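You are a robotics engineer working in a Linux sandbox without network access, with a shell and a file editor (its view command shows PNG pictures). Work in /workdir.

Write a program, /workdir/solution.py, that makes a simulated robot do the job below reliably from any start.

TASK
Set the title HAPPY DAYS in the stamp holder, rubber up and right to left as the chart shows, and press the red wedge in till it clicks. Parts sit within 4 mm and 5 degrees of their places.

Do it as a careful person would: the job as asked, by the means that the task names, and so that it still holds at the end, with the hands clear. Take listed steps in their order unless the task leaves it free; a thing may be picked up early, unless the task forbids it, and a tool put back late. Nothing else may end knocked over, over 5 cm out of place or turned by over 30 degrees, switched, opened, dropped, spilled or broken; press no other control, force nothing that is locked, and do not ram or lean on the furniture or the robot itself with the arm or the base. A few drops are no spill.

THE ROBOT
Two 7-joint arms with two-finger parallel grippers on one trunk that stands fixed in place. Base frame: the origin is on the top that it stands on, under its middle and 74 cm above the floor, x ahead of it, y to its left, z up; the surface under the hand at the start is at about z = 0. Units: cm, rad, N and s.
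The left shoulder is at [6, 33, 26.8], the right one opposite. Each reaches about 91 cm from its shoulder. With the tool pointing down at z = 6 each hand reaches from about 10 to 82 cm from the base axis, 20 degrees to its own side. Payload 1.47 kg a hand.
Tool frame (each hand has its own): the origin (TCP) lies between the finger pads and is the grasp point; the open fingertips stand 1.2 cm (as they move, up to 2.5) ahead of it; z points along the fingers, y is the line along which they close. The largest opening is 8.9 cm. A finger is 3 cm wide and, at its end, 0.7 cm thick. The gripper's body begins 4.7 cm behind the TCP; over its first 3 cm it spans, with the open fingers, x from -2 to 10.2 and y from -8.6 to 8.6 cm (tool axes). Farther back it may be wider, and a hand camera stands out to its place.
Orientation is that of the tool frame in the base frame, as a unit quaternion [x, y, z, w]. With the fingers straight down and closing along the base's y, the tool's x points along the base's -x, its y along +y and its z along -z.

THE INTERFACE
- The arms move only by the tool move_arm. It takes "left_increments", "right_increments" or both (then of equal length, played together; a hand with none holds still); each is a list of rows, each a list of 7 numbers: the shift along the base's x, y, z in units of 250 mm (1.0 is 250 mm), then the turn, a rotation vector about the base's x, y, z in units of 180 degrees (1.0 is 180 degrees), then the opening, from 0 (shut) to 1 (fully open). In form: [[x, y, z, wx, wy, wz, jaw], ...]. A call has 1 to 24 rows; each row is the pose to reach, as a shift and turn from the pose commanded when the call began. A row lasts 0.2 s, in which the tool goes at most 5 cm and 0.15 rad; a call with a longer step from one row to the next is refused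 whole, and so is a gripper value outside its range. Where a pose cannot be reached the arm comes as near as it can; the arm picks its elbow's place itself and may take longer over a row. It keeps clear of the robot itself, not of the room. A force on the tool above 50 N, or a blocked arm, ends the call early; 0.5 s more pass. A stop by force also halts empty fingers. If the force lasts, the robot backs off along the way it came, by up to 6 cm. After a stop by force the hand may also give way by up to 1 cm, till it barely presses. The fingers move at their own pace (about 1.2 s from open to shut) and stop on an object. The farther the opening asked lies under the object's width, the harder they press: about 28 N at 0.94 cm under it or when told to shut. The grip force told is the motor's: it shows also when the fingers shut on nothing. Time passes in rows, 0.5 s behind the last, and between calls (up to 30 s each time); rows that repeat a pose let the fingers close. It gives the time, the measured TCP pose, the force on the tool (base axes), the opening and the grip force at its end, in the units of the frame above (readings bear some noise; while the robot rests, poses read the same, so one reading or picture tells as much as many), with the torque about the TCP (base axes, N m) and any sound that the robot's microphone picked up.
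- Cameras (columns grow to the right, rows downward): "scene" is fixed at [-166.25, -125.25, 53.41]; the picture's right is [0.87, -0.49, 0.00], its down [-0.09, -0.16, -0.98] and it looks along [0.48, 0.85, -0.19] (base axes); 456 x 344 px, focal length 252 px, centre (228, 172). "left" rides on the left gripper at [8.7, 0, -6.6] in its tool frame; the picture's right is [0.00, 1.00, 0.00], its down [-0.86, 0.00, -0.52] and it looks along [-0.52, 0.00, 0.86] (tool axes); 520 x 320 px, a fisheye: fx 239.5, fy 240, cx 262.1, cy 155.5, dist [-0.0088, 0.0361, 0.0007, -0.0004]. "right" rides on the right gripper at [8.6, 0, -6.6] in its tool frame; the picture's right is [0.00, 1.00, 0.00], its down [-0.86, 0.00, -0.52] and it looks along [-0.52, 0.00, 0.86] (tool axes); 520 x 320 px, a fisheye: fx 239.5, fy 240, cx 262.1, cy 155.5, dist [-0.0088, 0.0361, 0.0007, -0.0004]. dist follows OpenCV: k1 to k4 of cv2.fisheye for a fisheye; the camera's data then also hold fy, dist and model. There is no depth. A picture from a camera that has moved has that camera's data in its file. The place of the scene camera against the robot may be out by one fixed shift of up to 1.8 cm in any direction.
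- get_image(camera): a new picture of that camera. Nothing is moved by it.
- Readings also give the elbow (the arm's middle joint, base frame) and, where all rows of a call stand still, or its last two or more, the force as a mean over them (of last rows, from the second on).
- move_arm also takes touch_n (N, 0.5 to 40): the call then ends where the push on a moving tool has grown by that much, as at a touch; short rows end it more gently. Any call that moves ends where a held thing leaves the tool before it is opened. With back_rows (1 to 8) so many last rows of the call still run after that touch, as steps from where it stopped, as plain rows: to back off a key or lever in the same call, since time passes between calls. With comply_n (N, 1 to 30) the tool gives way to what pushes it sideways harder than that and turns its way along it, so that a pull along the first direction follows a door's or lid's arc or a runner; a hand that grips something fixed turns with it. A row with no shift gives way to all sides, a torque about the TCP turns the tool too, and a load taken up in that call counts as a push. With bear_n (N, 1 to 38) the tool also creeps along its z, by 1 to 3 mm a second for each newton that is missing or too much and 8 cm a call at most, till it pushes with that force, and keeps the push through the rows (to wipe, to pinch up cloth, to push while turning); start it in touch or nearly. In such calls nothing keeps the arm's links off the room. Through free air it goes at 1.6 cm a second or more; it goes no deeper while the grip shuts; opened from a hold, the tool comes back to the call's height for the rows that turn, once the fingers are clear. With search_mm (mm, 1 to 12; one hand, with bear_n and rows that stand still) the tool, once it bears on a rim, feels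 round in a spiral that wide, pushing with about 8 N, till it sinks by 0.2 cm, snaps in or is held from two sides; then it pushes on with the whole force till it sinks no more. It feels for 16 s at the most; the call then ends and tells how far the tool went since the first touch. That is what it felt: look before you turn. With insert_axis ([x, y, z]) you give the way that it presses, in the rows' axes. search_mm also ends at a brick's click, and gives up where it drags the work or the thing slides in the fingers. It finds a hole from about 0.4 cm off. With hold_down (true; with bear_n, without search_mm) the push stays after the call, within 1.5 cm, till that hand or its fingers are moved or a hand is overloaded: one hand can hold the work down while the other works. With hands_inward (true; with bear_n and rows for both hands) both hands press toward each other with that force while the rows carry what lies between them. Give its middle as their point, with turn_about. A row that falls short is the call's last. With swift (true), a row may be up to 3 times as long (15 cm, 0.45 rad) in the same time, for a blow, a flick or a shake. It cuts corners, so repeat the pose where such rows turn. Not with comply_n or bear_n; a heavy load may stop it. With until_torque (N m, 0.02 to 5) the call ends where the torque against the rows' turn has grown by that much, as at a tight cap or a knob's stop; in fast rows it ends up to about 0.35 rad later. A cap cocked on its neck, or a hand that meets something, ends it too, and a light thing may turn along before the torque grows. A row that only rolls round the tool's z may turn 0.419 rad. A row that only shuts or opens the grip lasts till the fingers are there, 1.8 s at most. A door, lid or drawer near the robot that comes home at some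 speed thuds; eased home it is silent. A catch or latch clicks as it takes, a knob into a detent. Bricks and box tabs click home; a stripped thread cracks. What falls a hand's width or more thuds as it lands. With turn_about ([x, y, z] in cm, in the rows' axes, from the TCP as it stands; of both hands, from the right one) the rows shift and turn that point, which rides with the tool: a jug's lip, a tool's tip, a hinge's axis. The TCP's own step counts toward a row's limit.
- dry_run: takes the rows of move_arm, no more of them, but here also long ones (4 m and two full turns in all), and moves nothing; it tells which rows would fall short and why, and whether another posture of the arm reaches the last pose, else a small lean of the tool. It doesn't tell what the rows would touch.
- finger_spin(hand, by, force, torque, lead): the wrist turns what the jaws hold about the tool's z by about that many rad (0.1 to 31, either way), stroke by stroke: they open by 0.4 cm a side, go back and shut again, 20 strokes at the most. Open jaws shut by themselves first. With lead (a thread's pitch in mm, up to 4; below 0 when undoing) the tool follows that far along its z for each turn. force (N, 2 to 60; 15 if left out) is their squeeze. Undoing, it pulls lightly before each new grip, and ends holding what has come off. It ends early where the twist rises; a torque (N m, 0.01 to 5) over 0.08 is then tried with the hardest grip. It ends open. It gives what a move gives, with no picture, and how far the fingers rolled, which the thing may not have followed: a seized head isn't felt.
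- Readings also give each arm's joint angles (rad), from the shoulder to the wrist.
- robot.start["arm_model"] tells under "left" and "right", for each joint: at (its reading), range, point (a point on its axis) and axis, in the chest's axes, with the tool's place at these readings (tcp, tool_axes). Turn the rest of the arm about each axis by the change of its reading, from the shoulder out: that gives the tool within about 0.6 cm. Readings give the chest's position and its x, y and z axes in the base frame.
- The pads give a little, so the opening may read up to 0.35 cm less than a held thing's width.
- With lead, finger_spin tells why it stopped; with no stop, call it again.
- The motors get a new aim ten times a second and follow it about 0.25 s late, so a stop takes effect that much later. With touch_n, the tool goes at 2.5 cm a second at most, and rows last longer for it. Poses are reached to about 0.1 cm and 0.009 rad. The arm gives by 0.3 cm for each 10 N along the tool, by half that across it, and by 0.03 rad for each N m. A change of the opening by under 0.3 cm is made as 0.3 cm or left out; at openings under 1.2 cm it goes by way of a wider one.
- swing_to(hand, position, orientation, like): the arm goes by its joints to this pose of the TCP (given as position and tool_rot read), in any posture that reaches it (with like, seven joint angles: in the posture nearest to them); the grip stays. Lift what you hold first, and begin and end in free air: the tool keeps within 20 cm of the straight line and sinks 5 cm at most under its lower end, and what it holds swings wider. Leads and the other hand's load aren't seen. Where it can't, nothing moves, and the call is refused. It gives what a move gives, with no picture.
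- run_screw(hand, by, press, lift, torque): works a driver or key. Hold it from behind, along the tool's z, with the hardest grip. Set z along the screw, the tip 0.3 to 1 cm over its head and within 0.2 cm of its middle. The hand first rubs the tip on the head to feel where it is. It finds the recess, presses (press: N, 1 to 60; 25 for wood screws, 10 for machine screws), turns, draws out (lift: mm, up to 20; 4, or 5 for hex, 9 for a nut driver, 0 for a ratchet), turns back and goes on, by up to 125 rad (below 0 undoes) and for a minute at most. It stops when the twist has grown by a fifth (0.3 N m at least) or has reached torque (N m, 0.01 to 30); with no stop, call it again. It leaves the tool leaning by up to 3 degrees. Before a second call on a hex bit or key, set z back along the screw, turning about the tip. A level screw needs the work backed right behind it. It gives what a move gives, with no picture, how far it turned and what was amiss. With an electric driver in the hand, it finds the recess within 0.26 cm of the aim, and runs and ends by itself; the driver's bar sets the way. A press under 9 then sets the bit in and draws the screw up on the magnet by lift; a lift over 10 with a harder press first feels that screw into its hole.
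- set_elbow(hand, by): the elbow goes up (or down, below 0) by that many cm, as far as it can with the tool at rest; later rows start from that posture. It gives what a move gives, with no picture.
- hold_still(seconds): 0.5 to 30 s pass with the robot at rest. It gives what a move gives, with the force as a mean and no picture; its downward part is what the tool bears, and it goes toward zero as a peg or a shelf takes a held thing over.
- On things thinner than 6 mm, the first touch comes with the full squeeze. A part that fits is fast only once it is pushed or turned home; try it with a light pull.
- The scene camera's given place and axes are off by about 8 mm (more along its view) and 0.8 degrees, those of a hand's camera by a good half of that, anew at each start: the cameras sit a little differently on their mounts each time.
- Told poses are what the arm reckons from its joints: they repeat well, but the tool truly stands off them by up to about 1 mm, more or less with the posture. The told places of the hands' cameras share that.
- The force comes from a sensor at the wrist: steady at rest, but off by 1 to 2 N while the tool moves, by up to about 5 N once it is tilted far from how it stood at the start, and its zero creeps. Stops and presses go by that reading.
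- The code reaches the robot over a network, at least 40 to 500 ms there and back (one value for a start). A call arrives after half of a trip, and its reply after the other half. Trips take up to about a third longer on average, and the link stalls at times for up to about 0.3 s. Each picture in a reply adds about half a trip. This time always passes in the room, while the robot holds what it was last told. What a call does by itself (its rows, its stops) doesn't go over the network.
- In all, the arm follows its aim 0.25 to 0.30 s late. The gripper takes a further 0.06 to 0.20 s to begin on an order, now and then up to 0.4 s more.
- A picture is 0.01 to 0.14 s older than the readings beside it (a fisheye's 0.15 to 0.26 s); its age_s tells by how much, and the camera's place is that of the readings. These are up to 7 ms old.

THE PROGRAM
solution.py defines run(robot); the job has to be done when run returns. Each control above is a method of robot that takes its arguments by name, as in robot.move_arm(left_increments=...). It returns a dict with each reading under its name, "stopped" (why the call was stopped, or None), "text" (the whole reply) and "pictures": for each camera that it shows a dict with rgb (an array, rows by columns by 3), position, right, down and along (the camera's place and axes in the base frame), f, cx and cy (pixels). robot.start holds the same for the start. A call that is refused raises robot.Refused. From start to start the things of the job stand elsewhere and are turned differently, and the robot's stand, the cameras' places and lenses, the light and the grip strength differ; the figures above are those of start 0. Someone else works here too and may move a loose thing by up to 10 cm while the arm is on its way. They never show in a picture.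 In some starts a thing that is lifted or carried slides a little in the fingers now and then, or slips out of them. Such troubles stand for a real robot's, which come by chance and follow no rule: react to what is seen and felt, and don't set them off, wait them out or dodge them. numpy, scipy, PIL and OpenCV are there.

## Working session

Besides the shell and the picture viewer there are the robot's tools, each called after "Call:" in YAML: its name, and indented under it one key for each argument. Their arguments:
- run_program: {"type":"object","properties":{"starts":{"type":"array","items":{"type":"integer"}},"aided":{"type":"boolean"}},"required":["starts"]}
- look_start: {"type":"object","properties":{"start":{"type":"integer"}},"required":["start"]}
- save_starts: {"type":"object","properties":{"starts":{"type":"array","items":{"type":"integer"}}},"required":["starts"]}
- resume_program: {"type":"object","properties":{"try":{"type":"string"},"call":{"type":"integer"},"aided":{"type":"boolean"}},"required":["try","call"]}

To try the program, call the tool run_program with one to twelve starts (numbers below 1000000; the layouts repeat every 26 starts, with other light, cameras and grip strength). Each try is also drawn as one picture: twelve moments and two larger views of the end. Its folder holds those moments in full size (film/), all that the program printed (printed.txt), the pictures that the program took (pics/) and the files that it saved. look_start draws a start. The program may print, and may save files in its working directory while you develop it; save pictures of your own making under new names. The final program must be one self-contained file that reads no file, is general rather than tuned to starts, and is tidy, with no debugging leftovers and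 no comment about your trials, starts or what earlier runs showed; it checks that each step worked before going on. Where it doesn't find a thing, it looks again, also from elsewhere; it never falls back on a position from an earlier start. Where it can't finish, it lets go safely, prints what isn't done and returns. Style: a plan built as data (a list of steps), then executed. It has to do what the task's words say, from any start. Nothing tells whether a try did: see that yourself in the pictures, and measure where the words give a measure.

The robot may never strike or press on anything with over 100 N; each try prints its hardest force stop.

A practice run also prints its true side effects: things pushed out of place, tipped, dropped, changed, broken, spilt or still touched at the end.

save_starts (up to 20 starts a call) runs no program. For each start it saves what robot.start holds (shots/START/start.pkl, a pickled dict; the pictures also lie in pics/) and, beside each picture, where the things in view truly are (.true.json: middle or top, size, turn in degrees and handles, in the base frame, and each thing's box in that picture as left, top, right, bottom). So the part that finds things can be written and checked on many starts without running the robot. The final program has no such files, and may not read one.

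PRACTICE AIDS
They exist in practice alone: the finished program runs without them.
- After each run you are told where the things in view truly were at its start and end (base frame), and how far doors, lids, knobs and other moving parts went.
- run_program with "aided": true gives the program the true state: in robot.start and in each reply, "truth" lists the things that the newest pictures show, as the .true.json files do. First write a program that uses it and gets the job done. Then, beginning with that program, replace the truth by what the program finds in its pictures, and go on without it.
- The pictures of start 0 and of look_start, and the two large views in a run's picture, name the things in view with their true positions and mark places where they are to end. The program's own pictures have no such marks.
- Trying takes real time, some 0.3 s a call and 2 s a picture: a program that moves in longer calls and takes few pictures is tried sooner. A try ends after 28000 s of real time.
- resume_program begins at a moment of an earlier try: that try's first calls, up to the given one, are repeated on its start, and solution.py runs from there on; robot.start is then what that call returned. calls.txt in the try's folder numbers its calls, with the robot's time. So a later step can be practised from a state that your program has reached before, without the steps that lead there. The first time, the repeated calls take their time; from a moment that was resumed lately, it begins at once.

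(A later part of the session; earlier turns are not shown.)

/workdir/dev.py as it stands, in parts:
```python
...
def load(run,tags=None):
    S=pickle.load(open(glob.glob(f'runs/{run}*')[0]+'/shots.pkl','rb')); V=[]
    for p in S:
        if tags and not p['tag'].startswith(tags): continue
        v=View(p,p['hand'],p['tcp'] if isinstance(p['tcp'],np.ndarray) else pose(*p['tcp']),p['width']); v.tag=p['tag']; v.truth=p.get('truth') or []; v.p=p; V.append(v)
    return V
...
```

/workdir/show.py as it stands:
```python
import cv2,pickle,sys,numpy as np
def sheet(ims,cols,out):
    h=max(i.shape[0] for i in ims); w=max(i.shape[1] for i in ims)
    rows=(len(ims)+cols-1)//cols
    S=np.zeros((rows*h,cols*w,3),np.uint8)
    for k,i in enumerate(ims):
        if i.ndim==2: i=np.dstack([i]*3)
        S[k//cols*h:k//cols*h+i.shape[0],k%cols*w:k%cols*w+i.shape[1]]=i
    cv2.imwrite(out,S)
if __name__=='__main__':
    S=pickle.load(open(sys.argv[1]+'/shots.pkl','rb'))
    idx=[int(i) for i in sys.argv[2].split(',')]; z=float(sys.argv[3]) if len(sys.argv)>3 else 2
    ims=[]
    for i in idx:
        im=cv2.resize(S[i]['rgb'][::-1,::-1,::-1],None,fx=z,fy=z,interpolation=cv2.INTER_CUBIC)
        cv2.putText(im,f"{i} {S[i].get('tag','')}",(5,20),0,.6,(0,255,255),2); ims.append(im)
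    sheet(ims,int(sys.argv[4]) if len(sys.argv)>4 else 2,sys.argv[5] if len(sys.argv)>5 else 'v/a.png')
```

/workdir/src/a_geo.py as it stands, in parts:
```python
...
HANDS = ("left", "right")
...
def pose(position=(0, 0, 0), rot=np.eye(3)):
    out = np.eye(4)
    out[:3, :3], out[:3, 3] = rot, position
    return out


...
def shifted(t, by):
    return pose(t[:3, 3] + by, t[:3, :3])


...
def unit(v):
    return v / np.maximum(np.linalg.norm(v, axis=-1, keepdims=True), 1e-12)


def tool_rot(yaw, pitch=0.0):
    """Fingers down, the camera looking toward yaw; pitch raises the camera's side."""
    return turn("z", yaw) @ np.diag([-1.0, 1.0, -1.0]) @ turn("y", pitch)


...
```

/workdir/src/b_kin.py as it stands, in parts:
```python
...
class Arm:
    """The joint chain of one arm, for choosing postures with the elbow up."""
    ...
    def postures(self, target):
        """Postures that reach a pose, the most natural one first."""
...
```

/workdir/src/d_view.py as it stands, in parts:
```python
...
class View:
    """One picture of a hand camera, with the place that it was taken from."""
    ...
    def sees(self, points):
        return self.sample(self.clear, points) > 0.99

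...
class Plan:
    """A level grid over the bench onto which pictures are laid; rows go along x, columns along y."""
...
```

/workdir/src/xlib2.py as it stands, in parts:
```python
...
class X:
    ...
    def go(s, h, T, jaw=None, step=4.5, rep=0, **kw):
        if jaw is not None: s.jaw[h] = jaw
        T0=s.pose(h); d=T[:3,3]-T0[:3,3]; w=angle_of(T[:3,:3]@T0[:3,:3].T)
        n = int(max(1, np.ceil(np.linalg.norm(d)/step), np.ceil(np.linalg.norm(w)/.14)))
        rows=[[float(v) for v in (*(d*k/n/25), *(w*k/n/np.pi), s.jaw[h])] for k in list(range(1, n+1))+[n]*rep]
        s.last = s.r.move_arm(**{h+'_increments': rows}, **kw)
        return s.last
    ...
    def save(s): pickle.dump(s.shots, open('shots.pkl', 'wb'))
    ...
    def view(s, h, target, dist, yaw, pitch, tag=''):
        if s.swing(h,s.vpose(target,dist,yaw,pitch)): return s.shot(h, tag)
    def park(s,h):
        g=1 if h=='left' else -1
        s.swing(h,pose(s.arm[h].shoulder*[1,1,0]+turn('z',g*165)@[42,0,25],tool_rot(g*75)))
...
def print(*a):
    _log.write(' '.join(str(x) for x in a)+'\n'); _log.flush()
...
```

```bash
cd /workdir; cat > t3.py <<'E'
from dev import *
p=dict(pickle.load(open('runs/006_start0/shots.pkl','rb'))[0]); st=pickle.load(open('shots/0/start.pkl','rb'))
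arm={h:Arm(st['arm_model'][h],pose(st['chest position'],np.array(st['chest axes']).T)) for h in HANDS}
plan=Plan((8,-52),(53,53),4); cnt=0
for h,g in zip(HANDS,(1,-1)):
  for x,y,d,yaw,pitch in ((31,33,31,-50,20),(29,14,29,-90,5),(26,24,31,180,10),(29,38,29,85,5),(31,24,31,15,20),(28,4,30,0,25)):
    R=tool_rot(g*yaw,pitch); cam=np.array([x,g*y,2])-d*R@CAMERA_ALONG; T=pose(cam-R@CAMERA_AT,R)
    if g>0: print(T[:3,3],next(arm[h].postures(T),None))
    p.update(position=cam,right=R[:,1],along=R@CAMERA_ALONG,down=R@[-.856,0,-.517]); v=View(p,h,T,8.88,np.eye(4))
    P=plan.at(4.); cnt=cnt+(v.sees(P)&v.sees(P+[1.5,0,0])&v.sees(P-[1.5,0,0])&v.sees(P+[0,1.5,0])&v.sees(P-[0,1.5,0])&(unit(cam-P)[...,2]>.64))
print(cnt[::-1,::-1])
E
python3 t3.py; cat src/a_geo.py src/b_kin.py src/xlib2.py - > solution.py <<'E'
def run(robot):
    x = X(robot)
    x.park('right')
    for h,g in (('left',1),('right',-1)):
        for a,y,d,yaw,pitch in ((31,33,31,-50,20),(29,14,29,-90,5),(26,24,31,180,10),(29,38,29,85,5),(31,24,31,15,20),(28,4,30,0,25)):
            x.view(h,[a,g*y,2],d,g*yaw,pitch,'ov')
        for t in list(x.T.values()):
            c=np.array(t['centre'])
            if t['name']=='red wedge' and h=='left':
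                for yaw in (0,90,45):
                    y=t['yaw']+yaw
                    y=y if np.cos(np.radians(y+70))>0 else y+180
                    x.view(h,c,19,y,-8,'wedge')
                x.go(h,shifted(x.pose(h),[0,0,10]))
        if h=='left': x.park(h)
    x.save()
E
```

```text
[30.93 33.09 23.26] [ 0.2  -0.55  0.    2.51 -0.22  1.46  2.52]
[29.   18.73 20.71] [ 0.61 -0.65  0.    2.66 -0.08  1.18  2.21]
[29.8  24.   22.91] [ 0.42 -0.96  0.    2.81 -0.08  1.14  0.45]
[28.59 33.29 20.71] [-0.1  -0.9   0.    2.8   0.09  1.26 -1.78]
[30.89 23.97 23.26] [ 0.21 -0.45  0.    2.43  0.16  1.47 -2.71]
[29.85  4.   22.19] [ 0.71 -0.05  0.    2.1   0.28  1.43 -2.52]
[[1 1 1 2 1 2 3 4 3 1 1 0 0 0 0 0 1 1 3 4 3 2 1 2 1 1 1]
 [1 1 2 3 2 3 4 4 4 2 2 2 1 2 1 2 2 2 4 4 4 3 2 3 2 1 1]
 [2 2 2 3 3 3 4 4 4 2 3 2 6 6 6 2 3 2 4 4 4 3 3 3 2 2 2]
 [2 3 3 3 4 5 6 6 6 4 4 5 6 6 6 5 4 4 6 6 6 5 4 3 3 3 2]
 [4 3 3 3 4 5 6 7 5 5 5 7 7 8 7 7 5 5 5 7 6 5 4 3 3 3 4]
 [4 4 4 3 5 5 7 7 6 5 5 5 7 8 7 5 5 5 6 7 7 5 5 3 4 4 4]
 [4 4 4 4 5 5 7 7 6 5 5 6 7 8 7 6 5 5 5 7 7 5 5 4 4 4 4]
 [4 4 4 4 5 5 7 7 5 5 5 6 7 8 7 6 5 5 5 7 7 5 5 4 4 4 4]
 [2 4 4 3 4 5 7 7 6 6 4 5 6 8 6 5 4 6 6 7 7 5 4 3 4 4 2]
 [1 2 2 3 4 5 7 7 6 6 5 4 3 4 3 4 5 6 6 7 7 5 4 3 2 2 1]
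 [1 1 2 3 3 6 6 7 5 5 4 3 2 2 2 3 4 5 5 7 6 6 3 3 2 1 1]
 [0 1 2 2 4 5 5 6 5 4 4 1 0 0 0 1 4 4 5 6 5 5 4 2 2 1 0]]
```

Call:
run_program:
  starts: [4,5,6,7,9,10,13,15,16,22,25,2]
  aided: true

```text
start 4: the program ran to its end; ended at 61 s after 36 calls; force stops 0; side effects: none; picture: runs/013_start4/film.png
truly, at the start (base frame, cm): letter h stamp middle [32.5, 24.5, 3.0], turned -86.0 degrees; letter a stamp middle [23.5, -12.6, 3.0], turned 22.0 degrees; letter p stamp middle [22.8, 14.0, 3.0], turned -62.0 degrees; letter p stamp middle [32.5, -18.5, 3.0], turned -83.0 degrees; letter y stamp middle [17.2, -29.1, 0.9], turned 115.0 degrees; star stamp middle [44.9, 22.0, 3.0], turned 42.0 degrees; letter d stamp middle [35.1, -13.5, 3.0], turned -69.0 degrees; letter a stamp middle [28.2, 25.4, 3.0], turned 30.0 degrees; letter y stamp middle [35.2, 32.5, 3.0], turned 48.0 degrees; letter s stamp middle [19.0, -20.4, 1.6], turned -28.0 degrees; red wedge middle [46.1, 28.0, 3.0], turned -152.0 degrees; stamp chart middle [48.5, 3.0, 7.8], turned -90.0 degrees; letter r stamp middle [39.5, -16.0, 3.0], turned -96.0 degrees; wedge stand middle [40.0, 29.5, 2.3], turned -90.0 degrees; green project board middle [37.0, 3.0, 1.2], turned -90.0 degrees; stamp holder middle [30.5, 3.0, 2.7], turned -90.0 degrees
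truly, at the end (base frame, cm): letter h stamp middle [32.5, 24.5, 3.0], turned -86.0 degrees; letter a stamp middle [23.5, -12.6, 3.0], turned 22.0 degrees; letter p stamp middle [22.8, 14.0, 3.0], turned -62.0 degrees; letter p stamp middle [32.5, -18.5, 3.0], turned -83.0 degrees; letter y stamp middle [17.2, -29.1, 0.9], turned 115.0 degrees; star stamp middle [44.9, 22.0, 3.0], turned 42.0 degrees; letter d stamp middle [35.1, -13.5, 3.0], turned -69.0 degrees; letter a stamp middle [28.2, 25.4, 3.0], turned 30.0 degrees; letter y stamp middle [35.2, 32.5, 3.0], turned 48.0 degrees; letter s stamp middle [19.0, -20.4, 1.6], turned -28.0 degrees; red wedge middle [46.1, 28.0, 3.0], turned -152.0 degrees; stamp holder middle [30.5, 3.0, 2.7], turned -90.0 degrees; green project board middle [37.0, 3.0, 1.2], turned -90.0 degrees; letter r stamp middle [39.5, -16.0, 3.0], turned -96.0 degrees; stamp chart middle [48.5, 3.0, 7.8], turned -90.0 degrees; letter o stamp middle [32.5, -24.0, 3.0], turned -83.0 degrees

start 5: the program ran to its end; ended at 68 s after 36 calls; force stops 0; side effects: none; picture: runs/013_start5/film.png
truly, at the start (base frame, cm): letter h stamp middle [32.5, 24.5, 3.0], turned -86.0 degrees; letter a stamp middle [28.4, -15.8, 3.0], turned 58.0 degrees; letter p stamp middle [25.7, 12.0, 3.0], turned 73.0 degrees; letter p stamp middle [32.5, -18.5, 3.0], turned -83.0 degrees; letter y stamp middle [16.8, -24.5, 1.6], turned 147.0 degrees; star stamp middle [42.5, 24.3, 3.0], turned -32.0 degrees; letter d stamp middle [32.3, -11.2, 3.0], turned 164.0 degrees; letter a stamp middle [16.5, 28.6, 0.9], turned -2.0 degrees; letter y stamp middle [32.5, 30.0, 3.0], turned -83.0 degrees; letter s stamp middle [22.6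, -19.8, 3.0], turned -176.0 degrees; red wedge middle [34.2, 38.2, 3.0], turned 47.0 degrees; stamp chart middle [48.5, 3.0, 7.8], turned -90.0 degrees; letter r stamp middle [39.5, -16.0, 3.0], turned -96.0 degrees; stamp holder middle [30.5, 3.0, 2.7], turned -90.0 degrees; green project board middle [37.0, 3.0, 1.2], turned -90.0 degrees; letter o stamp middle [32.5, -24.0, 3.0], turned -83.0 degrees
truly, at the end (base frame, cm): letter h stamp middle [32.5, 24.5, 3.0], turned -86.0 degrees; letter a stamp middle [28.4, -15.8, 3.0], turned 58.0 degrees; letter p stamp middle [25.7, 12.0, 3.0], turned 73.0 degrees; letter p stamp middle [32.5, -18.5, 3.0], turned -83.0 degrees; letter y stamp middle [16.8, -24.5, 1.6], turned 147.0 degrees; star stamp middle [42.5, 24.3, 3.0], turned -32.0 degrees; letter d stamp middle [32.3, -11.2, 3.0], turned 164.0 degrees; letter a stamp middle [16.5, 28.6, 0.9], turned -2.0 degrees; letter y stamp middle [32.5, 30.0, 3.0], turned -83.0 degrees; letter s stamp middle [22.6, -19.8, 3.0], turned -176.0 degrees; red wedge middle [34.2, 38.2, 3.0], turned 47.0 degrees; stamp holder middle [30.5, 3.0, 2.7], turned -90.0 degrees; green project board middle [37.0, 3.0, 1.2], turned -90.0 degrees; letter r stamp middle [39.5, -16.0, 3.0], turned -96.0 degrees; stamp chart middle [48.5, 3.0, 7.8], turned -90.0 degrees; letter o stamp middle [32.5, -24.0, 3.0], turned -83.0 degrees

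start 6: the program ran to its end; ended at 63 s after 36 calls; force stops 0; side effects: none; picture: runs/013_start6/film.png
truly, at the start (base frame, cm): letter h stamp middle [34.3, 14.1, 3.0], turned 41.0 degrees; letter a stamp middle [16.3, -23.5, 1.6], turned 11.0 degrees; letter p stamp middle [24.1, 8.1, 3.0], turned 45.0 degrees; letter p stamp middle [32.5, -28.5, 3.0], turned -83.0 degrees; letter y stamp middle [16.0, -29.5, 0.9], turned 168.0 degrees; star stamp middle [45.8, 11.5, 3.0], turned -94.0 degrees; letter d stamp middle [33.0, -24.2, 3.0], turned -85.0 degrees; letter a stamp middle [25.5, 14.5, 3.0], turned -90.0 degrees; letter y stamp middle [35.6, 19.2, 3.0], turned 31.0 degrees; letter s stamp middle [25.0, -27.0, 3.0], turned 80.0 degrees; red wedge middle [45.1, 25.2, 3.0], turned -165.0 degrees; wedge stand middle [40.0, 19.5, 2.3], turned -90.0 degrees; stamp chart middle [48.5, -7.0, 7.8], turned -90.0 degrees; letter b stamp middle [32.5, 9.0, 3.0], turned -86.0 degrees; stamp holder middle [30.5, -7.0, 2.7], turned -90.0 degrees; letter r stamp middle [39.5, -26.0, 3.0], turned -96.0 degrees
truly, at the end (base frame, cm): letter h stamp middle [34.3, 14.1, 3.0], turned 41.0 degrees; letter a stamp middle [16.3, -23.5, 1.6], turned 11.0 degrees; letter p stamp middle [24.1, 8.1, 3.0], turned 45.0 degrees; letter p stamp middle [32.5, -28.5, 3.0], turned -83.0 degrees; letter y stamp middle [16.0, -29.5, 0.9], turned 168.0 degrees; star stamp middle [45.8, 11.5, 3.0], turned -94.0 degrees; letter d stamp middle [33.0, -24.2, 3.0], turned -85.0 degrees; letter a stamp middle [25.5, 14.5, 3.0], turned -90.0 degrees; letter y stamp middle [35.6, 19.2, 3.0], turned 31.0 degrees; letter s stamp middle [25.0, -27.0, 3.0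], turned 80.0 degrees; red wedge middle [45.1, 25.2, 3.0], turned -165.0 degrees; stamp holder middle [30.5, -7.0, 2.7], turned -90.0 degrees; green project board middle [37.0, -7.0, 1.2], turned -90.0 degrees; letter b stamp middle [32.5, 9.0, 3.0], turned -86.0 degrees; stamp chart middle [48.5, -7.0, 7.8], turned -90.0 degrees; letter r stamp middle [39.5, -26.0, 3.0], turned -96.0 degrees

start 7: the program ran to its end; ended at 80 s after 36 calls; force stops 0; side effects: none; picture: runs/013_start7/film.png
truly, at the start (base frame, cm): letter h stamp middle [34.1, 13.0, 3.0], turned -6.0 degrees; letter a stamp middle [24.0, -22.0, 3.0], turned 29.0 degrees; letter p stamp middle [15.8, 10.7, 0.9], turned 59.0 degrees; letter p stamp middle [32.5, -28.5, 3.0], turned -83.0 degrees; letter y stamp middle [23.7, -35.7, 3.0], turned 164.0 degrees; star stamp middle [39.9, 10.2, 3.0], turned 15.0 degrees; letter d stamp middle [36.9, -21.0, 3.0], turned 31.0 degrees; letter a stamp middle [20.8, 16.3, 3.0], turned -45.0 degrees; letter y stamp middle [33.7, 24.4, 3.0], turned -43.0 degrees; letter s stamp middle [17.9, -31.9, 1.2], turned 100.0 degrees; red wedge middle [43.7, 25.8, 3.0], turned -50.0 degrees; stamp chart middle [48.5, -7.0, 7.8], turned -90.0 degrees; letter b stamp middle [32.5, 9.0, 3.0], turned -86.0 degrees; stamp holder middle [30.5, -7.0, 2.7], turned -90.0 degrees; wedge stand middle [40.0, 19.5, 2.3], turned -90.0 degrees; letter r stamp middle [39.5, -26.0, 3.0], turned -96.0 degrees
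truly, at the end (base frame, cm): letter h stamp middle [34.1, 13.0, 3.0], turned -6.0 degrees; letter a stamp middle [24.0, -22.0, 3.0], turned 29.0 degrees; letter p stamp middle [15.8, 10.7, 0.9], turned 59.0 degrees; letter p stamp middle [32.5, -28.5, 3.0], turned -83.0 degrees; letter y stamp middle [23.7, -35.7, 3.0], turned 164.0 degrees; star stamp middle [39.9, 10.2, 3.0], turned 15.0 degrees; letter d stamp middle [36.9, -21.0, 3.0], turned 31.0 degrees; letter a stamp middle [20.8, 16.3, 3.0], turned -45.0 degrees; letter y stamp middle [33.7, 24.4, 3.0], turned -43.0 degrees; letter s stamp middle [17.9, -31.9, 1.2], turned 100.0 degrees; red wedge middle [43.7, 25.8, 3.0], turned -50.0 degrees; stamp holder middle [30.5, -7.0, 2.7], turned -90.0 degrees; green project board middle [37.0, -7.0, 1.2], turned -90.0 degrees; letter b stamp middle [32.5, 9.0, 3.0], turned -86.0 degrees; stamp chart middle [48.5, -7.0, 7.8], turned -90.0 degrees; letter r stamp middle [39.5, -26.0, 3.0], turned -96.0 degrees

start 9: the program ran to its end; ended at 62 s after 36 calls; force stops 0; side effects: none; picture: runs/013_start9/film.png
truly, at the start (base frame, cm): letter h stamp middle [32.5, 24.5, 3.0], turned -86.0 degrees; letter a stamp middle [17.3, -18.7, 1.2], turned 109.0 degrees; letter p stamp middle [22.3, 16.4, 3.0], turned -126.0 degrees; letter p stamp middle [32.5, -18.5, 3.0], turned -83.0 degrees; letter y stamp middle [19.3, -29.7, 1.6], turned -178.0 degrees; star stamp middle [36.7, 15.7, 3.0], turned -118.0 degrees; letter d stamp middle [34.7, -12.6, 3.0], turned 179.0 degrees; letter a stamp middle [28.6, 23.3, 3.0], turned -177.0 degrees; letter y stamp middle [33.3, 34.7, 3.0], turned -146.0 degrees; letter s stamp middle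 [23.2, -21.4, 3.0], turned -166.0 degrees; red wedge middle [36.6, 27.0, 3.0], turned -36.0 degrees; wedge stand middle [40.0, 29.5, 2.3], turned -90.0 degrees; stamp chart middle [48.5, 3.0, 7.8], turned -90.0 degrees; letter v stamp middle [25.5, 30.0, 3.0], turned -90.0 degrees; letter b stamp middle [32.5, 19.0, 3.0], turned -86.0 degrees; letter r stamp middle [39.5, -16.0, 3.0], turned -96.0 degrees
truly, at the end (base frame, cm): letter h stamp middle [32.5, 24.5, 3.0], turned -86.0 degrees; letter a stamp middle [17.3, -18.7, 1.2], turned 109.0 degrees; letter p stamp middle [22.3, 16.4, 3.0], turned -126.0 degrees; letter p stamp middle [32.5, -18.5, 3.0], turned -83.0 degrees; letter y stamp middle [19.3, -29.7, 1.6], turned -178.0 degrees; star stamp middle [36.7, 15.7, 3.0], turned -118.0 degrees; letter d stamp middle [34.7, -12.6, 3.0], turned 179.0 degrees; letter a stamp middle [28.6, 23.3, 3.0], turned -177.0 degrees; letter y stamp middle [33.3, 34.7, 3.0], turned -146.0 degrees; letter s stamp middle [23.2, -21.4, 3.0], turned -166.0 degrees; red wedge middle [36.6, 27.0, 3.0], turned -36.0 degrees; stamp holder middle [30.5, 3.0, 2.7], turned -90.0 degrees; green project board middle [37.0, 3.0, 1.2], turned -90.0 degrees; letter r stamp middle [39.5, -16.0, 3.0], turned -96.0 degrees; stamp chart middle [48.5, 3.0, 7.8], turned -90.0 degrees; letter o stamp middle [32.5, -24.0, 3.0], turned -83.0 degrees

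start 10: the program ran to its end; ended at 65 s after 36 calls; force stops 0; side effects: none; picture: runs/013_start10/film.png
truly, at the start (base frame, cm): letter h stamp middle [27.5, 19.5, 3.0], turned -86.0 degrees; letter a stamp middle [12.7, -13.8, 1.6], turned -140.0 degrees; letter p stamp middle [17.3, 13.5, 3.0], turned 149.0 degrees; letter p stamp middle [27.5, -23.5, 3.0], turned -83.0 degrees; letter y stamp middle [20.6, -35.0, 3.0], turned 110.0 degrees; star stamp middle [38.7, 17.6, 3.0], turned -14.0 degrees; letter d stamp middle [28.4, -19.6, 3.0], turned 71.0 degrees; letter a stamp middle [23.3, 19.1, 3.0], turned 12.0 degrees; letter y stamp middle [27.6, 27.7, 3.0], turned 158.0 degrees; letter s stamp middle [11.5, -22.2, 0.9], turned 60.0 degrees; red wedge middle [34.0, 28.4, 3.0], turned 38.0 degrees; wedge stand middle [35.0, 24.5, 2.3], turned -90.0 degrees; letter b stamp middle [27.5, 14.0, 3.0], turned -86.0 degrees; stamp chart middle [43.5, -2.0, 7.8], turned -90.0 degrees; letter v stamp middle [20.5, 25.0, 3.0], turned -90.0 degrees; letter r stamp middle [34.5, -21.0, 3.0], turned -96.0 degrees
truly, at the end (base frame, cm): letter h stamp middle [27.5, 19.5, 3.0], turned -86.0 degrees; letter a stamp middle [12.7, -13.8, 1.6], turned -140.0 degrees; letter p stamp middle [17.3, 13.5, 3.0], turned 149.0 degrees; letter p stamp middle [27.5, -23.5, 3.0], turned -83.0 degrees; letter y stamp middle [20.6, -35.0, 3.0], turned 110.0 degrees; star stamp middle [38.7, 17.6, 3.0], turned -14.0 degrees; letter d stamp middle [28.4, -19.6, 3.0], turned 71.0 degrees; letter a stamp middle [23.3, 19.1, 3.0], turned 12.0 degrees; letter y stamp middle [27.6, 27.7, 3.0], turned 158.0 degrees; letter s stamp middle [11.5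, -22.2, 0.9], turned 60.0 degrees; red wedge middle [34.0, 28.4, 3.0], turned 38.0 degrees; stamp holder middle [25.5, -2.0, 2.7], turned -90.0 degrees; green project board middle [32.0, -2.0, 1.2], turned -90.0 degrees; stamp chart middle [43.5, -2.0, 7.8], turned -90.0 degrees; letter r stamp middle [34.5, -21.0, 3.0], turned -96.0 degrees; letter b stamp middle [27.5, 14.0, 3.0], turned -86.0 degrees

start 13: the program ran to its end; ended at 71 s after 36 calls; force stops 0; side effects: none; picture: runs/013_start13/film.png
truly, at the start (base frame, cm): letter h stamp middle [32.5, 19.5, 3.0], turned -86.0 degrees; letter a stamp middle [17.4, -18.3, 1.6], turned -165.0 degrees; letter p stamp middle [23.4, 18.0, 3.0], turned 92.0 degrees; letter p stamp middle [32.8, -21.6, 3.0], turned -66.0 degrees; letter y stamp middle [17.0, -25.8, 0.9], turned -85.0 degrees; star stamp middle [38.6, 11.9, 3.0], turned 30.0 degrees; letter d stamp middle [32.5, -18.0, 3.0], turned -96.0 degrees; letter a stamp middle [18.6, 20.6, 1.6], turned -146.0 degrees; letter y stamp middle [32.5, 25.0, 3.0], turned -83.0 degrees; letter s stamp middle [23.4, -19.8, 3.0], turned -49.0 degrees; red wedge middle [35.8, 31.2, 3.0], turned -35.0 degrees; wedge stand middle [40.0, 24.5, 2.3], turned -90.0 degrees; stamp chart middle [48.5, -2.0, 7.8], turned -90.0 degrees; letter v stamp middle [25.5, 25.0, 3.0], turned -90.0 degrees; letter b stamp middle [32.5, 14.0, 3.0], turned -86.0 degrees; red twine middle [26.2, 46.2, 0.5]
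truly, at the end (base frame, cm): letter h stamp middle [32.5, 19.5, 3.0], turned -86.0 degrees; letter a stamp middle [17.4, -18.3, 1.6], turned -165.0 degrees; letter p stamp middle [23.4, 18.0, 3.0], turned 92.0 degrees; letter p stamp middle [32.8, -21.6, 3.0], turned -66.0 degrees; letter y stamp middle [17.0, -25.8, 0.9], turned -85.0 degrees; star stamp middle [38.6, 11.9, 3.0], turned 30.0 degrees; letter d stamp middle [32.5, -18.0, 3.0], turned -96.0 degrees; letter a stamp middle [18.6, 20.6, 1.6], turned -146.0 degrees; letter y stamp middle [32.5, 25.0, 3.0], turned -83.0 degrees; letter s stamp middle [23.4, -19.8, 3.0], turned -49.0 degrees; red wedge middle [35.8, 31.2, 3.0], turned -35.0 degrees; stamp holder middle [30.5, -2.0, 2.7], turned -90.0 degrees; green project board middle [37.0, -2.0, 1.2], turned -90.0 degrees; stamp chart middle [48.5, -2.0, 7.8], turned -90.0 degrees; letter b stamp middle [32.5, 14.0, 3.0], turned -86.0 degrees; letter r stamp middle [39.5, -21.0, 3.0], turned -96.0 degrees

start 15: the program ran to its end; ended at 66 s after 36 calls; force stops 0; side effects: none; picture: runs/013_start15/film.png
truly, at the start (base frame, cm): letter h stamp middle [32.5, 29.5, 3.0], turned -86.0 degrees; letter a stamp middle [17.1, 2.3, 1.2], turned -61.0 degrees; letter p stamp middle [22.2, 13.7, 3.0], turned -51.0 degrees; letter p stamp middle [35.2, -11.4, 3.0], turned 65.0 degrees; letter y stamp middle [17.4, -15.8, 1.6], turned -86.0 degrees; star stamp middle [41.9, 24.8, 3.0], turned 14.0 degrees; letter d stamp middle [36.4, 0.1, 3.0], turned 66.0 degrees; letter a stamp middle [17.7, 26.8, 1.6], turned 130.0 degrees; letter y stamp middle [32.5, 35.0, 3.0], turned -83.0 degrees; letter s stamp middle [25.5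, -13.5, 3.0], turned -93.0 degrees; red wedge middle [40.0, 34.5, 3.4], turned -90.0 degrees; wedge stand middle [40.0, 34.5, 2.3], turned -90.0 degrees; stamp chart middle [48.5, 8.0, 7.8], turned -90.0 degrees; stamp holder middle [30.5, 8.0, 2.7], turned -90.0 degrees; letter v stamp middle [25.5, 35.0, 3.0], turned -90.0 degrees; green project board middle [37.0, 8.0, 1.2], turned -90.0 degrees
truly, at the end (base frame, cm): letter h stamp middle [32.5, 29.5, 3.0], turned -86.0 degrees; letter a stamp middle [17.1, 2.3, 1.2], turned -61.0 degrees; letter p stamp middle [22.2, 13.7, 3.0], turned -51.0 degrees; letter p stamp middle [35.2, -11.4, 3.0], turned 65.0 degrees; letter y stamp middle [17.4, -15.8, 1.6], turned -86.0 degrees; star stamp middle [41.9, 24.8, 3.0], turned 14.0 degrees; letter d stamp middle [36.4, 0.1, 3.0], turned 66.0 degrees; letter a stamp middle [17.7, 26.8, 1.6], turned 130.0 degrees; letter y stamp middle [32.5, 35.0, 3.0], turned -83.0 degrees; letter s stamp middle [25.5, -13.5, 3.0], turned -93.0 degrees; red wedge middle [40.0, 34.5, 3.4], turned -90.0 degrees; letter r stamp middle [39.5, -11.0, 3.0], turned -96.0 degrees; stamp holder middle [30.5, 8.0, 2.7], turned -90.0 degrees; letter o stamp middle [32.5, -19.0, 3.0], turned -83.0 degrees; green project board middle [37.0, 8.0, 1.2], turned -90.0 degrees; stamp chart middle [48.5, 8.0, 7.8], turned -90.0 degrees

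start 16: the program ran to its end; ended at 63 s after 36 calls; force stops 0; side effects: none; picture: runs/013_start16/film.png
truly, at the start (base frame, cm): letter h stamp middle [32.5, 14.5, 3.0], turned -86.0 degrees; letter a stamp middle [25.1, -18.7, 3.0], turned 126.0 degrees; letter p stamp middle [21.1, 7.8, 3.0], turned -150.0 degrees; letter p stamp middle [32.5, -28.5, 3.0], turned -83.0 degrees; letter y stamp middle [16.8, -29.0, 0.9], turned 170.0 degrees; star stamp middle [41.4, 14.4, 3.0], turned 87.0 degrees; letter d stamp middle [35.8, -15.4, 3.0], turned -119.0 degrees; letter a stamp middle [17.7, 16.2, 1.6], turned -164.0 degrees; letter y stamp middle [34.5, 24.8, 3.0], turned 142.0 degrees; letter s stamp middle [24.8, -25.9, 3.0], turned -116.0 degrees; red wedge middle [43.2, 22.0, 3.0], turned 67.0 degrees; stamp chart middle [48.5, -7.0, 7.8], turned -90.0 degrees; stamp holder middle [30.5, -7.0, 2.7], turned -90.0 degrees; green project board middle [37.0, -7.0, 1.2], turned -90.0 degrees; letter r stamp middle [39.5, -26.0, 3.0], turned -96.0 degrees; letter v stamp middle [25.5, 20.0, 3.0], turned -90.0 degrees
truly, at the end (base frame, cm): letter h stamp middle [32.5, 14.5, 3.0], turned -86.0 degrees; letter a stamp middle [25.1, -18.7, 3.0], turned 126.0 degrees; letter p stamp middle [21.1, 7.8, 3.0], turned -150.0 degrees; letter p stamp middle [32.5, -28.5, 3.0], turned -83.0 degrees; letter y stamp middle [16.8, -29.0, 0.9], turned 170.0 degrees; star stamp middle [41.4, 14.4, 3.0], turned 87.0 degrees; letter d stamp middle [35.8, -15.4, 3.0], turned -119.0 degrees; letter a stamp middle [17.7, 16.2, 1.6], turned -164.0 degrees; letter y stamp middle [34.5, 24.8, 3.0], turned 142.0 degrees; letter s stamp middle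 [24.8, -25.9, 3.0], turned -116.0 degrees; red wedge middle [43.2, 22.0, 3.0], turned 67.0 degrees; stamp holder middle [30.5, -7.0, 2.7], turned -90.0 degrees; green project board middle [37.0, -7.0, 1.2], turned -90.0 degrees; letter b stamp middle [32.5, 9.0, 3.0], turned -86.0 degrees; stamp chart middle [48.5, -7.0, 7.8], turned -90.0 degrees; letter r stamp middle [39.5, -26.0, 3.0], turned -96.0 degrees

start 22: the program ran to its end; ended at 59 s after 36 calls; force stops 0; side effects: none; picture: runs/013_start22/film.png
truly, at the start (base frame, cm): letter h stamp middle [27.5, 24.5, 3.0], turned -86.0 degrees; letter a stamp middle [19.3, -5.1, 3.0], turned -82.0 degrees; letter p stamp middle [16.0, 13.0, 3.0], turned -71.0 degrees; letter p stamp middle [29.3, -17.4, 3.0], turned -29.0 degrees; letter y stamp middle [20.5, -24.0, 3.0], turned -93.0 degrees; star stamp middle [31.4, 20.0, 3.0], turned -142.0 degrees; letter d stamp middle [27.5, -13.0, 3.0], turned -96.0 degrees; letter a stamp middle [15.7, 21.3, 3.0], turned 105.0 degrees; letter y stamp middle [29.5, 31.7, 3.0], turned 106.0 degrees; letter s stamp middle [11.7, -20.2, 1.2], turned -87.0 degrees; red wedge middle [39.1, 29.8, 3.0], turned -3.0 degrees; stamp chart middle [43.5, 3.0, 7.8], turned -90.0 degrees; wedge stand middle [35.0, 29.5, 2.3], turned -90.0 degrees; green project board middle [32.0, 3.0, 1.2], turned -90.0 degrees; letter v stamp middle [20.5, 30.0, 3.0], turned -90.0 degrees; letter r stamp middle [34.5, -16.0, 3.0], turned -96.0 degrees
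truly, at the end (base frame, cm): letter h stamp middle [27.5, 24.5, 3.0], turned -86.0 degrees; letter a stamp middle [19.3, -5.1, 3.0], turned -82.0 degrees; letter p stamp middle [16.0, 13.0, 3.0], turned -71.0 degrees; letter p stamp middle [29.3, -17.4, 3.0], turned -29.0 degrees; letter y stamp middle [20.5, -24.0, 3.0], turned -93.0 degrees; star stamp middle [31.4, 20.0, 3.0], turned -142.0 degrees; letter d stamp middle [27.5, -13.0, 3.0], turned -96.0 degrees; letter a stamp middle [15.7, 21.3, 3.0], turned 105.0 degrees; letter y stamp middle [29.5, 31.7, 3.0], turned 106.0 degrees; letter s stamp middle [11.7, -20.2, 1.2], turned -87.0 degrees; red wedge middle [39.1, 29.8, 3.0], turned -3.0 degrees; stamp holder middle [25.5, 3.0, 2.7], turned -90.0 degrees; green project board middle [32.0, 3.0, 1.2], turned -90.0 degrees; letter r stamp middle [34.5, -16.0, 3.0], turned -96.0 degrees; stamp chart middle [43.5, 3.0, 7.8], turned -90.0 degrees; letter o stamp middle [27.5, -24.0, 3.0], turned -83.0 degrees

start 25: the program ran to its end; ended at 73 s after 36 calls; force stops 0; side effects: none; picture: runs/013_start25/film.png
truly, at the start (base frame, cm): letter h stamp middle [32.5, 24.5, 3.0], turned -86.0 degrees; letter a stamp middle [15.7, -13.6, 1.6], turned 129.0 degrees; letter p stamp middle [28.6, 19.0, 3.0], turned 161.0 degrees; letter p stamp middle [32.5, -18.5, 3.0], turned -83.0 degrees; letter y stamp middle [23.3, -28.1, 3.0], turned 179.0 degrees; star stamp middle [45.0, 25.0, 3.0], turned 91.0 degrees; letter d stamp middle [32.5, -13.0, 3.0], turned -96.0 degrees; letter a stamp middle [18.9, 25.4, 1.6], turned 87.0 degrees; letter y stamp middle [37.1, 35.4, 3.0], turned 171.0 degrees; letter s stamp middle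 [18.8, -17.9, 1.6], turned 21.0 degrees; red wedge middle [41.2, 26.6, 3.2], turned -15.0 degrees; stamp chart middle [48.5, 3.0, 7.8], turned -90.0 degrees; letter r stamp middle [39.5, -16.0, 3.0], turned -96.0 degrees; stamp holder middle [30.5, 3.0, 2.7], turned -90.0 degrees; green project board middle [37.0, 3.0, 1.2], turned -90.0 degrees; letter o stamp middle [32.5, -24.0, 3.0], turned -83.0 degrees
truly, at the end (base frame, cm): letter h stamp middle [32.5, 24.5, 3.0], turned -86.0 degrees; letter a stamp middle [15.7, -13.6, 1.6], turned 129.0 degrees; letter p stamp middle [28.6, 19.0, 3.0], turned 161.0 degrees; letter p stamp middle [32.5, -18.5, 3.0], turned -83.0 degrees; letter y stamp middle [23.3, -28.1, 3.0], turned 179.0 degrees; star stamp middle [45.0, 25.0, 3.0], turned 91.0 degrees; letter d stamp middle [32.5, -13.0, 3.0], turned -96.0 degrees; letter a stamp middle [18.9, 25.4, 1.6], turned 87.0 degrees; letter y stamp middle [37.1, 35.4, 3.0], turned 171.0 degrees; letter s stamp middle [18.8, -17.9, 1.6], turned 21.0 degrees; red wedge middle [41.2, 26.6, 3.2], turned -15.0 degrees; stamp holder middle [30.5, 3.0, 2.7], turned -90.0 degrees; green project board middle [37.0, 3.0, 1.2], turned -90.0 degrees; letter r stamp middle [39.5, -16.0, 3.0], turned -96.0 degrees; stamp chart middle [48.5, 3.0, 7.8], turned -90.0 degrees; letter o stamp middle [32.5, -24.0, 3.0], turned -83.0 degrees

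start 2: the program ran to its end; ended at 69 s after 36 calls; force stops 0; side effects: none; picture: runs/013_start2/film.png
truly, at the start (base frame, cm): letter h stamp middle [32.5, 14.5, 3.0], turned -86.0 degrees; letter a stamp middle [22.0, -11.4, 3.0], turned 37.0 degrees; letter p stamp middle [24.3, 5.7, 3.0], turned -112.0 degrees; letter p stamp middle [32.5, -28.5, 3.0], turned -83.0 degrees; letter y stamp middle [18.7, -33.7, 1.6], turned -59.0 degrees; star stamp middle [46.5, 11.6, 3.0], turned 7.0 degrees; letter d stamp middle [32.5, -23.0, 3.0], turned -96.0 degrees; letter a stamp middle [20.6, 12.2, 3.0], turned 89.0 degrees; letter y stamp middle [34.0, 19.3, 3.0], turned 24.0 degrees; letter s stamp middle [22.6, -28.9, 3.0], turned 120.0 degrees; red wedge middle [45.1, 24.0, 3.0], turned 155.0 degrees; stamp chart middle [48.5, -7.0, 7.8], turned -90.0 degrees; letter r stamp middle [39.5, -26.0, 3.0], turned -96.0 degrees; green project board middle [37.0, -7.0, 1.2], turned -90.0 degrees; stamp holder middle [30.5, -7.0, 2.7], turned -90.0 degrees; letter b stamp middle [32.5, 9.0, 3.0], turned -86.0 degrees
truly, at the end (base frame, cm): letter h stamp middle [32.5, 14.5, 3.0], turned -86.0 degrees; letter a stamp middle [22.0, -11.4, 3.0], turned 37.0 degrees; letter p stamp middle [24.3, 5.7, 3.0], turned -112.0 degrees; letter p stamp middle [32.5, -28.5, 3.0], turned -83.0 degrees; letter y stamp middle [18.7, -33.7, 1.6], turned -59.0 degrees; star stamp middle [46.5, 11.6, 3.0], turned 7.0 degrees; letter d stamp middle [32.5, -23.0, 3.0], turned -96.0 degrees; letter a stamp middle [20.6, 12.2, 3.0], turned 89.0 degrees; letter y stamp middle [34.0, 19.3, 3.0], turned 24.0 degrees; letter s stamp middle [22.6, -28.9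, 3.0], turned 120.0 degrees; red wedge middle [45.1, 24.0, 3.0], turned 155.0 degrees; stamp holder middle [30.5, -7.0, 2.7], turned -90.0 degrees; green project board middle [37.0, -7.0, 1.2], turned -90.0 degrees; letter b stamp middle [32.5, 9.0, 3.0], turned -86.0 degrees; stamp chart middle [48.5, -7.0, 7.8], turned -90.0 degrees; letter r stamp middle [39.5, -26.0, 3.0], turned -96.0 degrees
```

```bash
cd /workdir; grep "^no posture" runs/013*/log.txt
```

```text
(no output)
```

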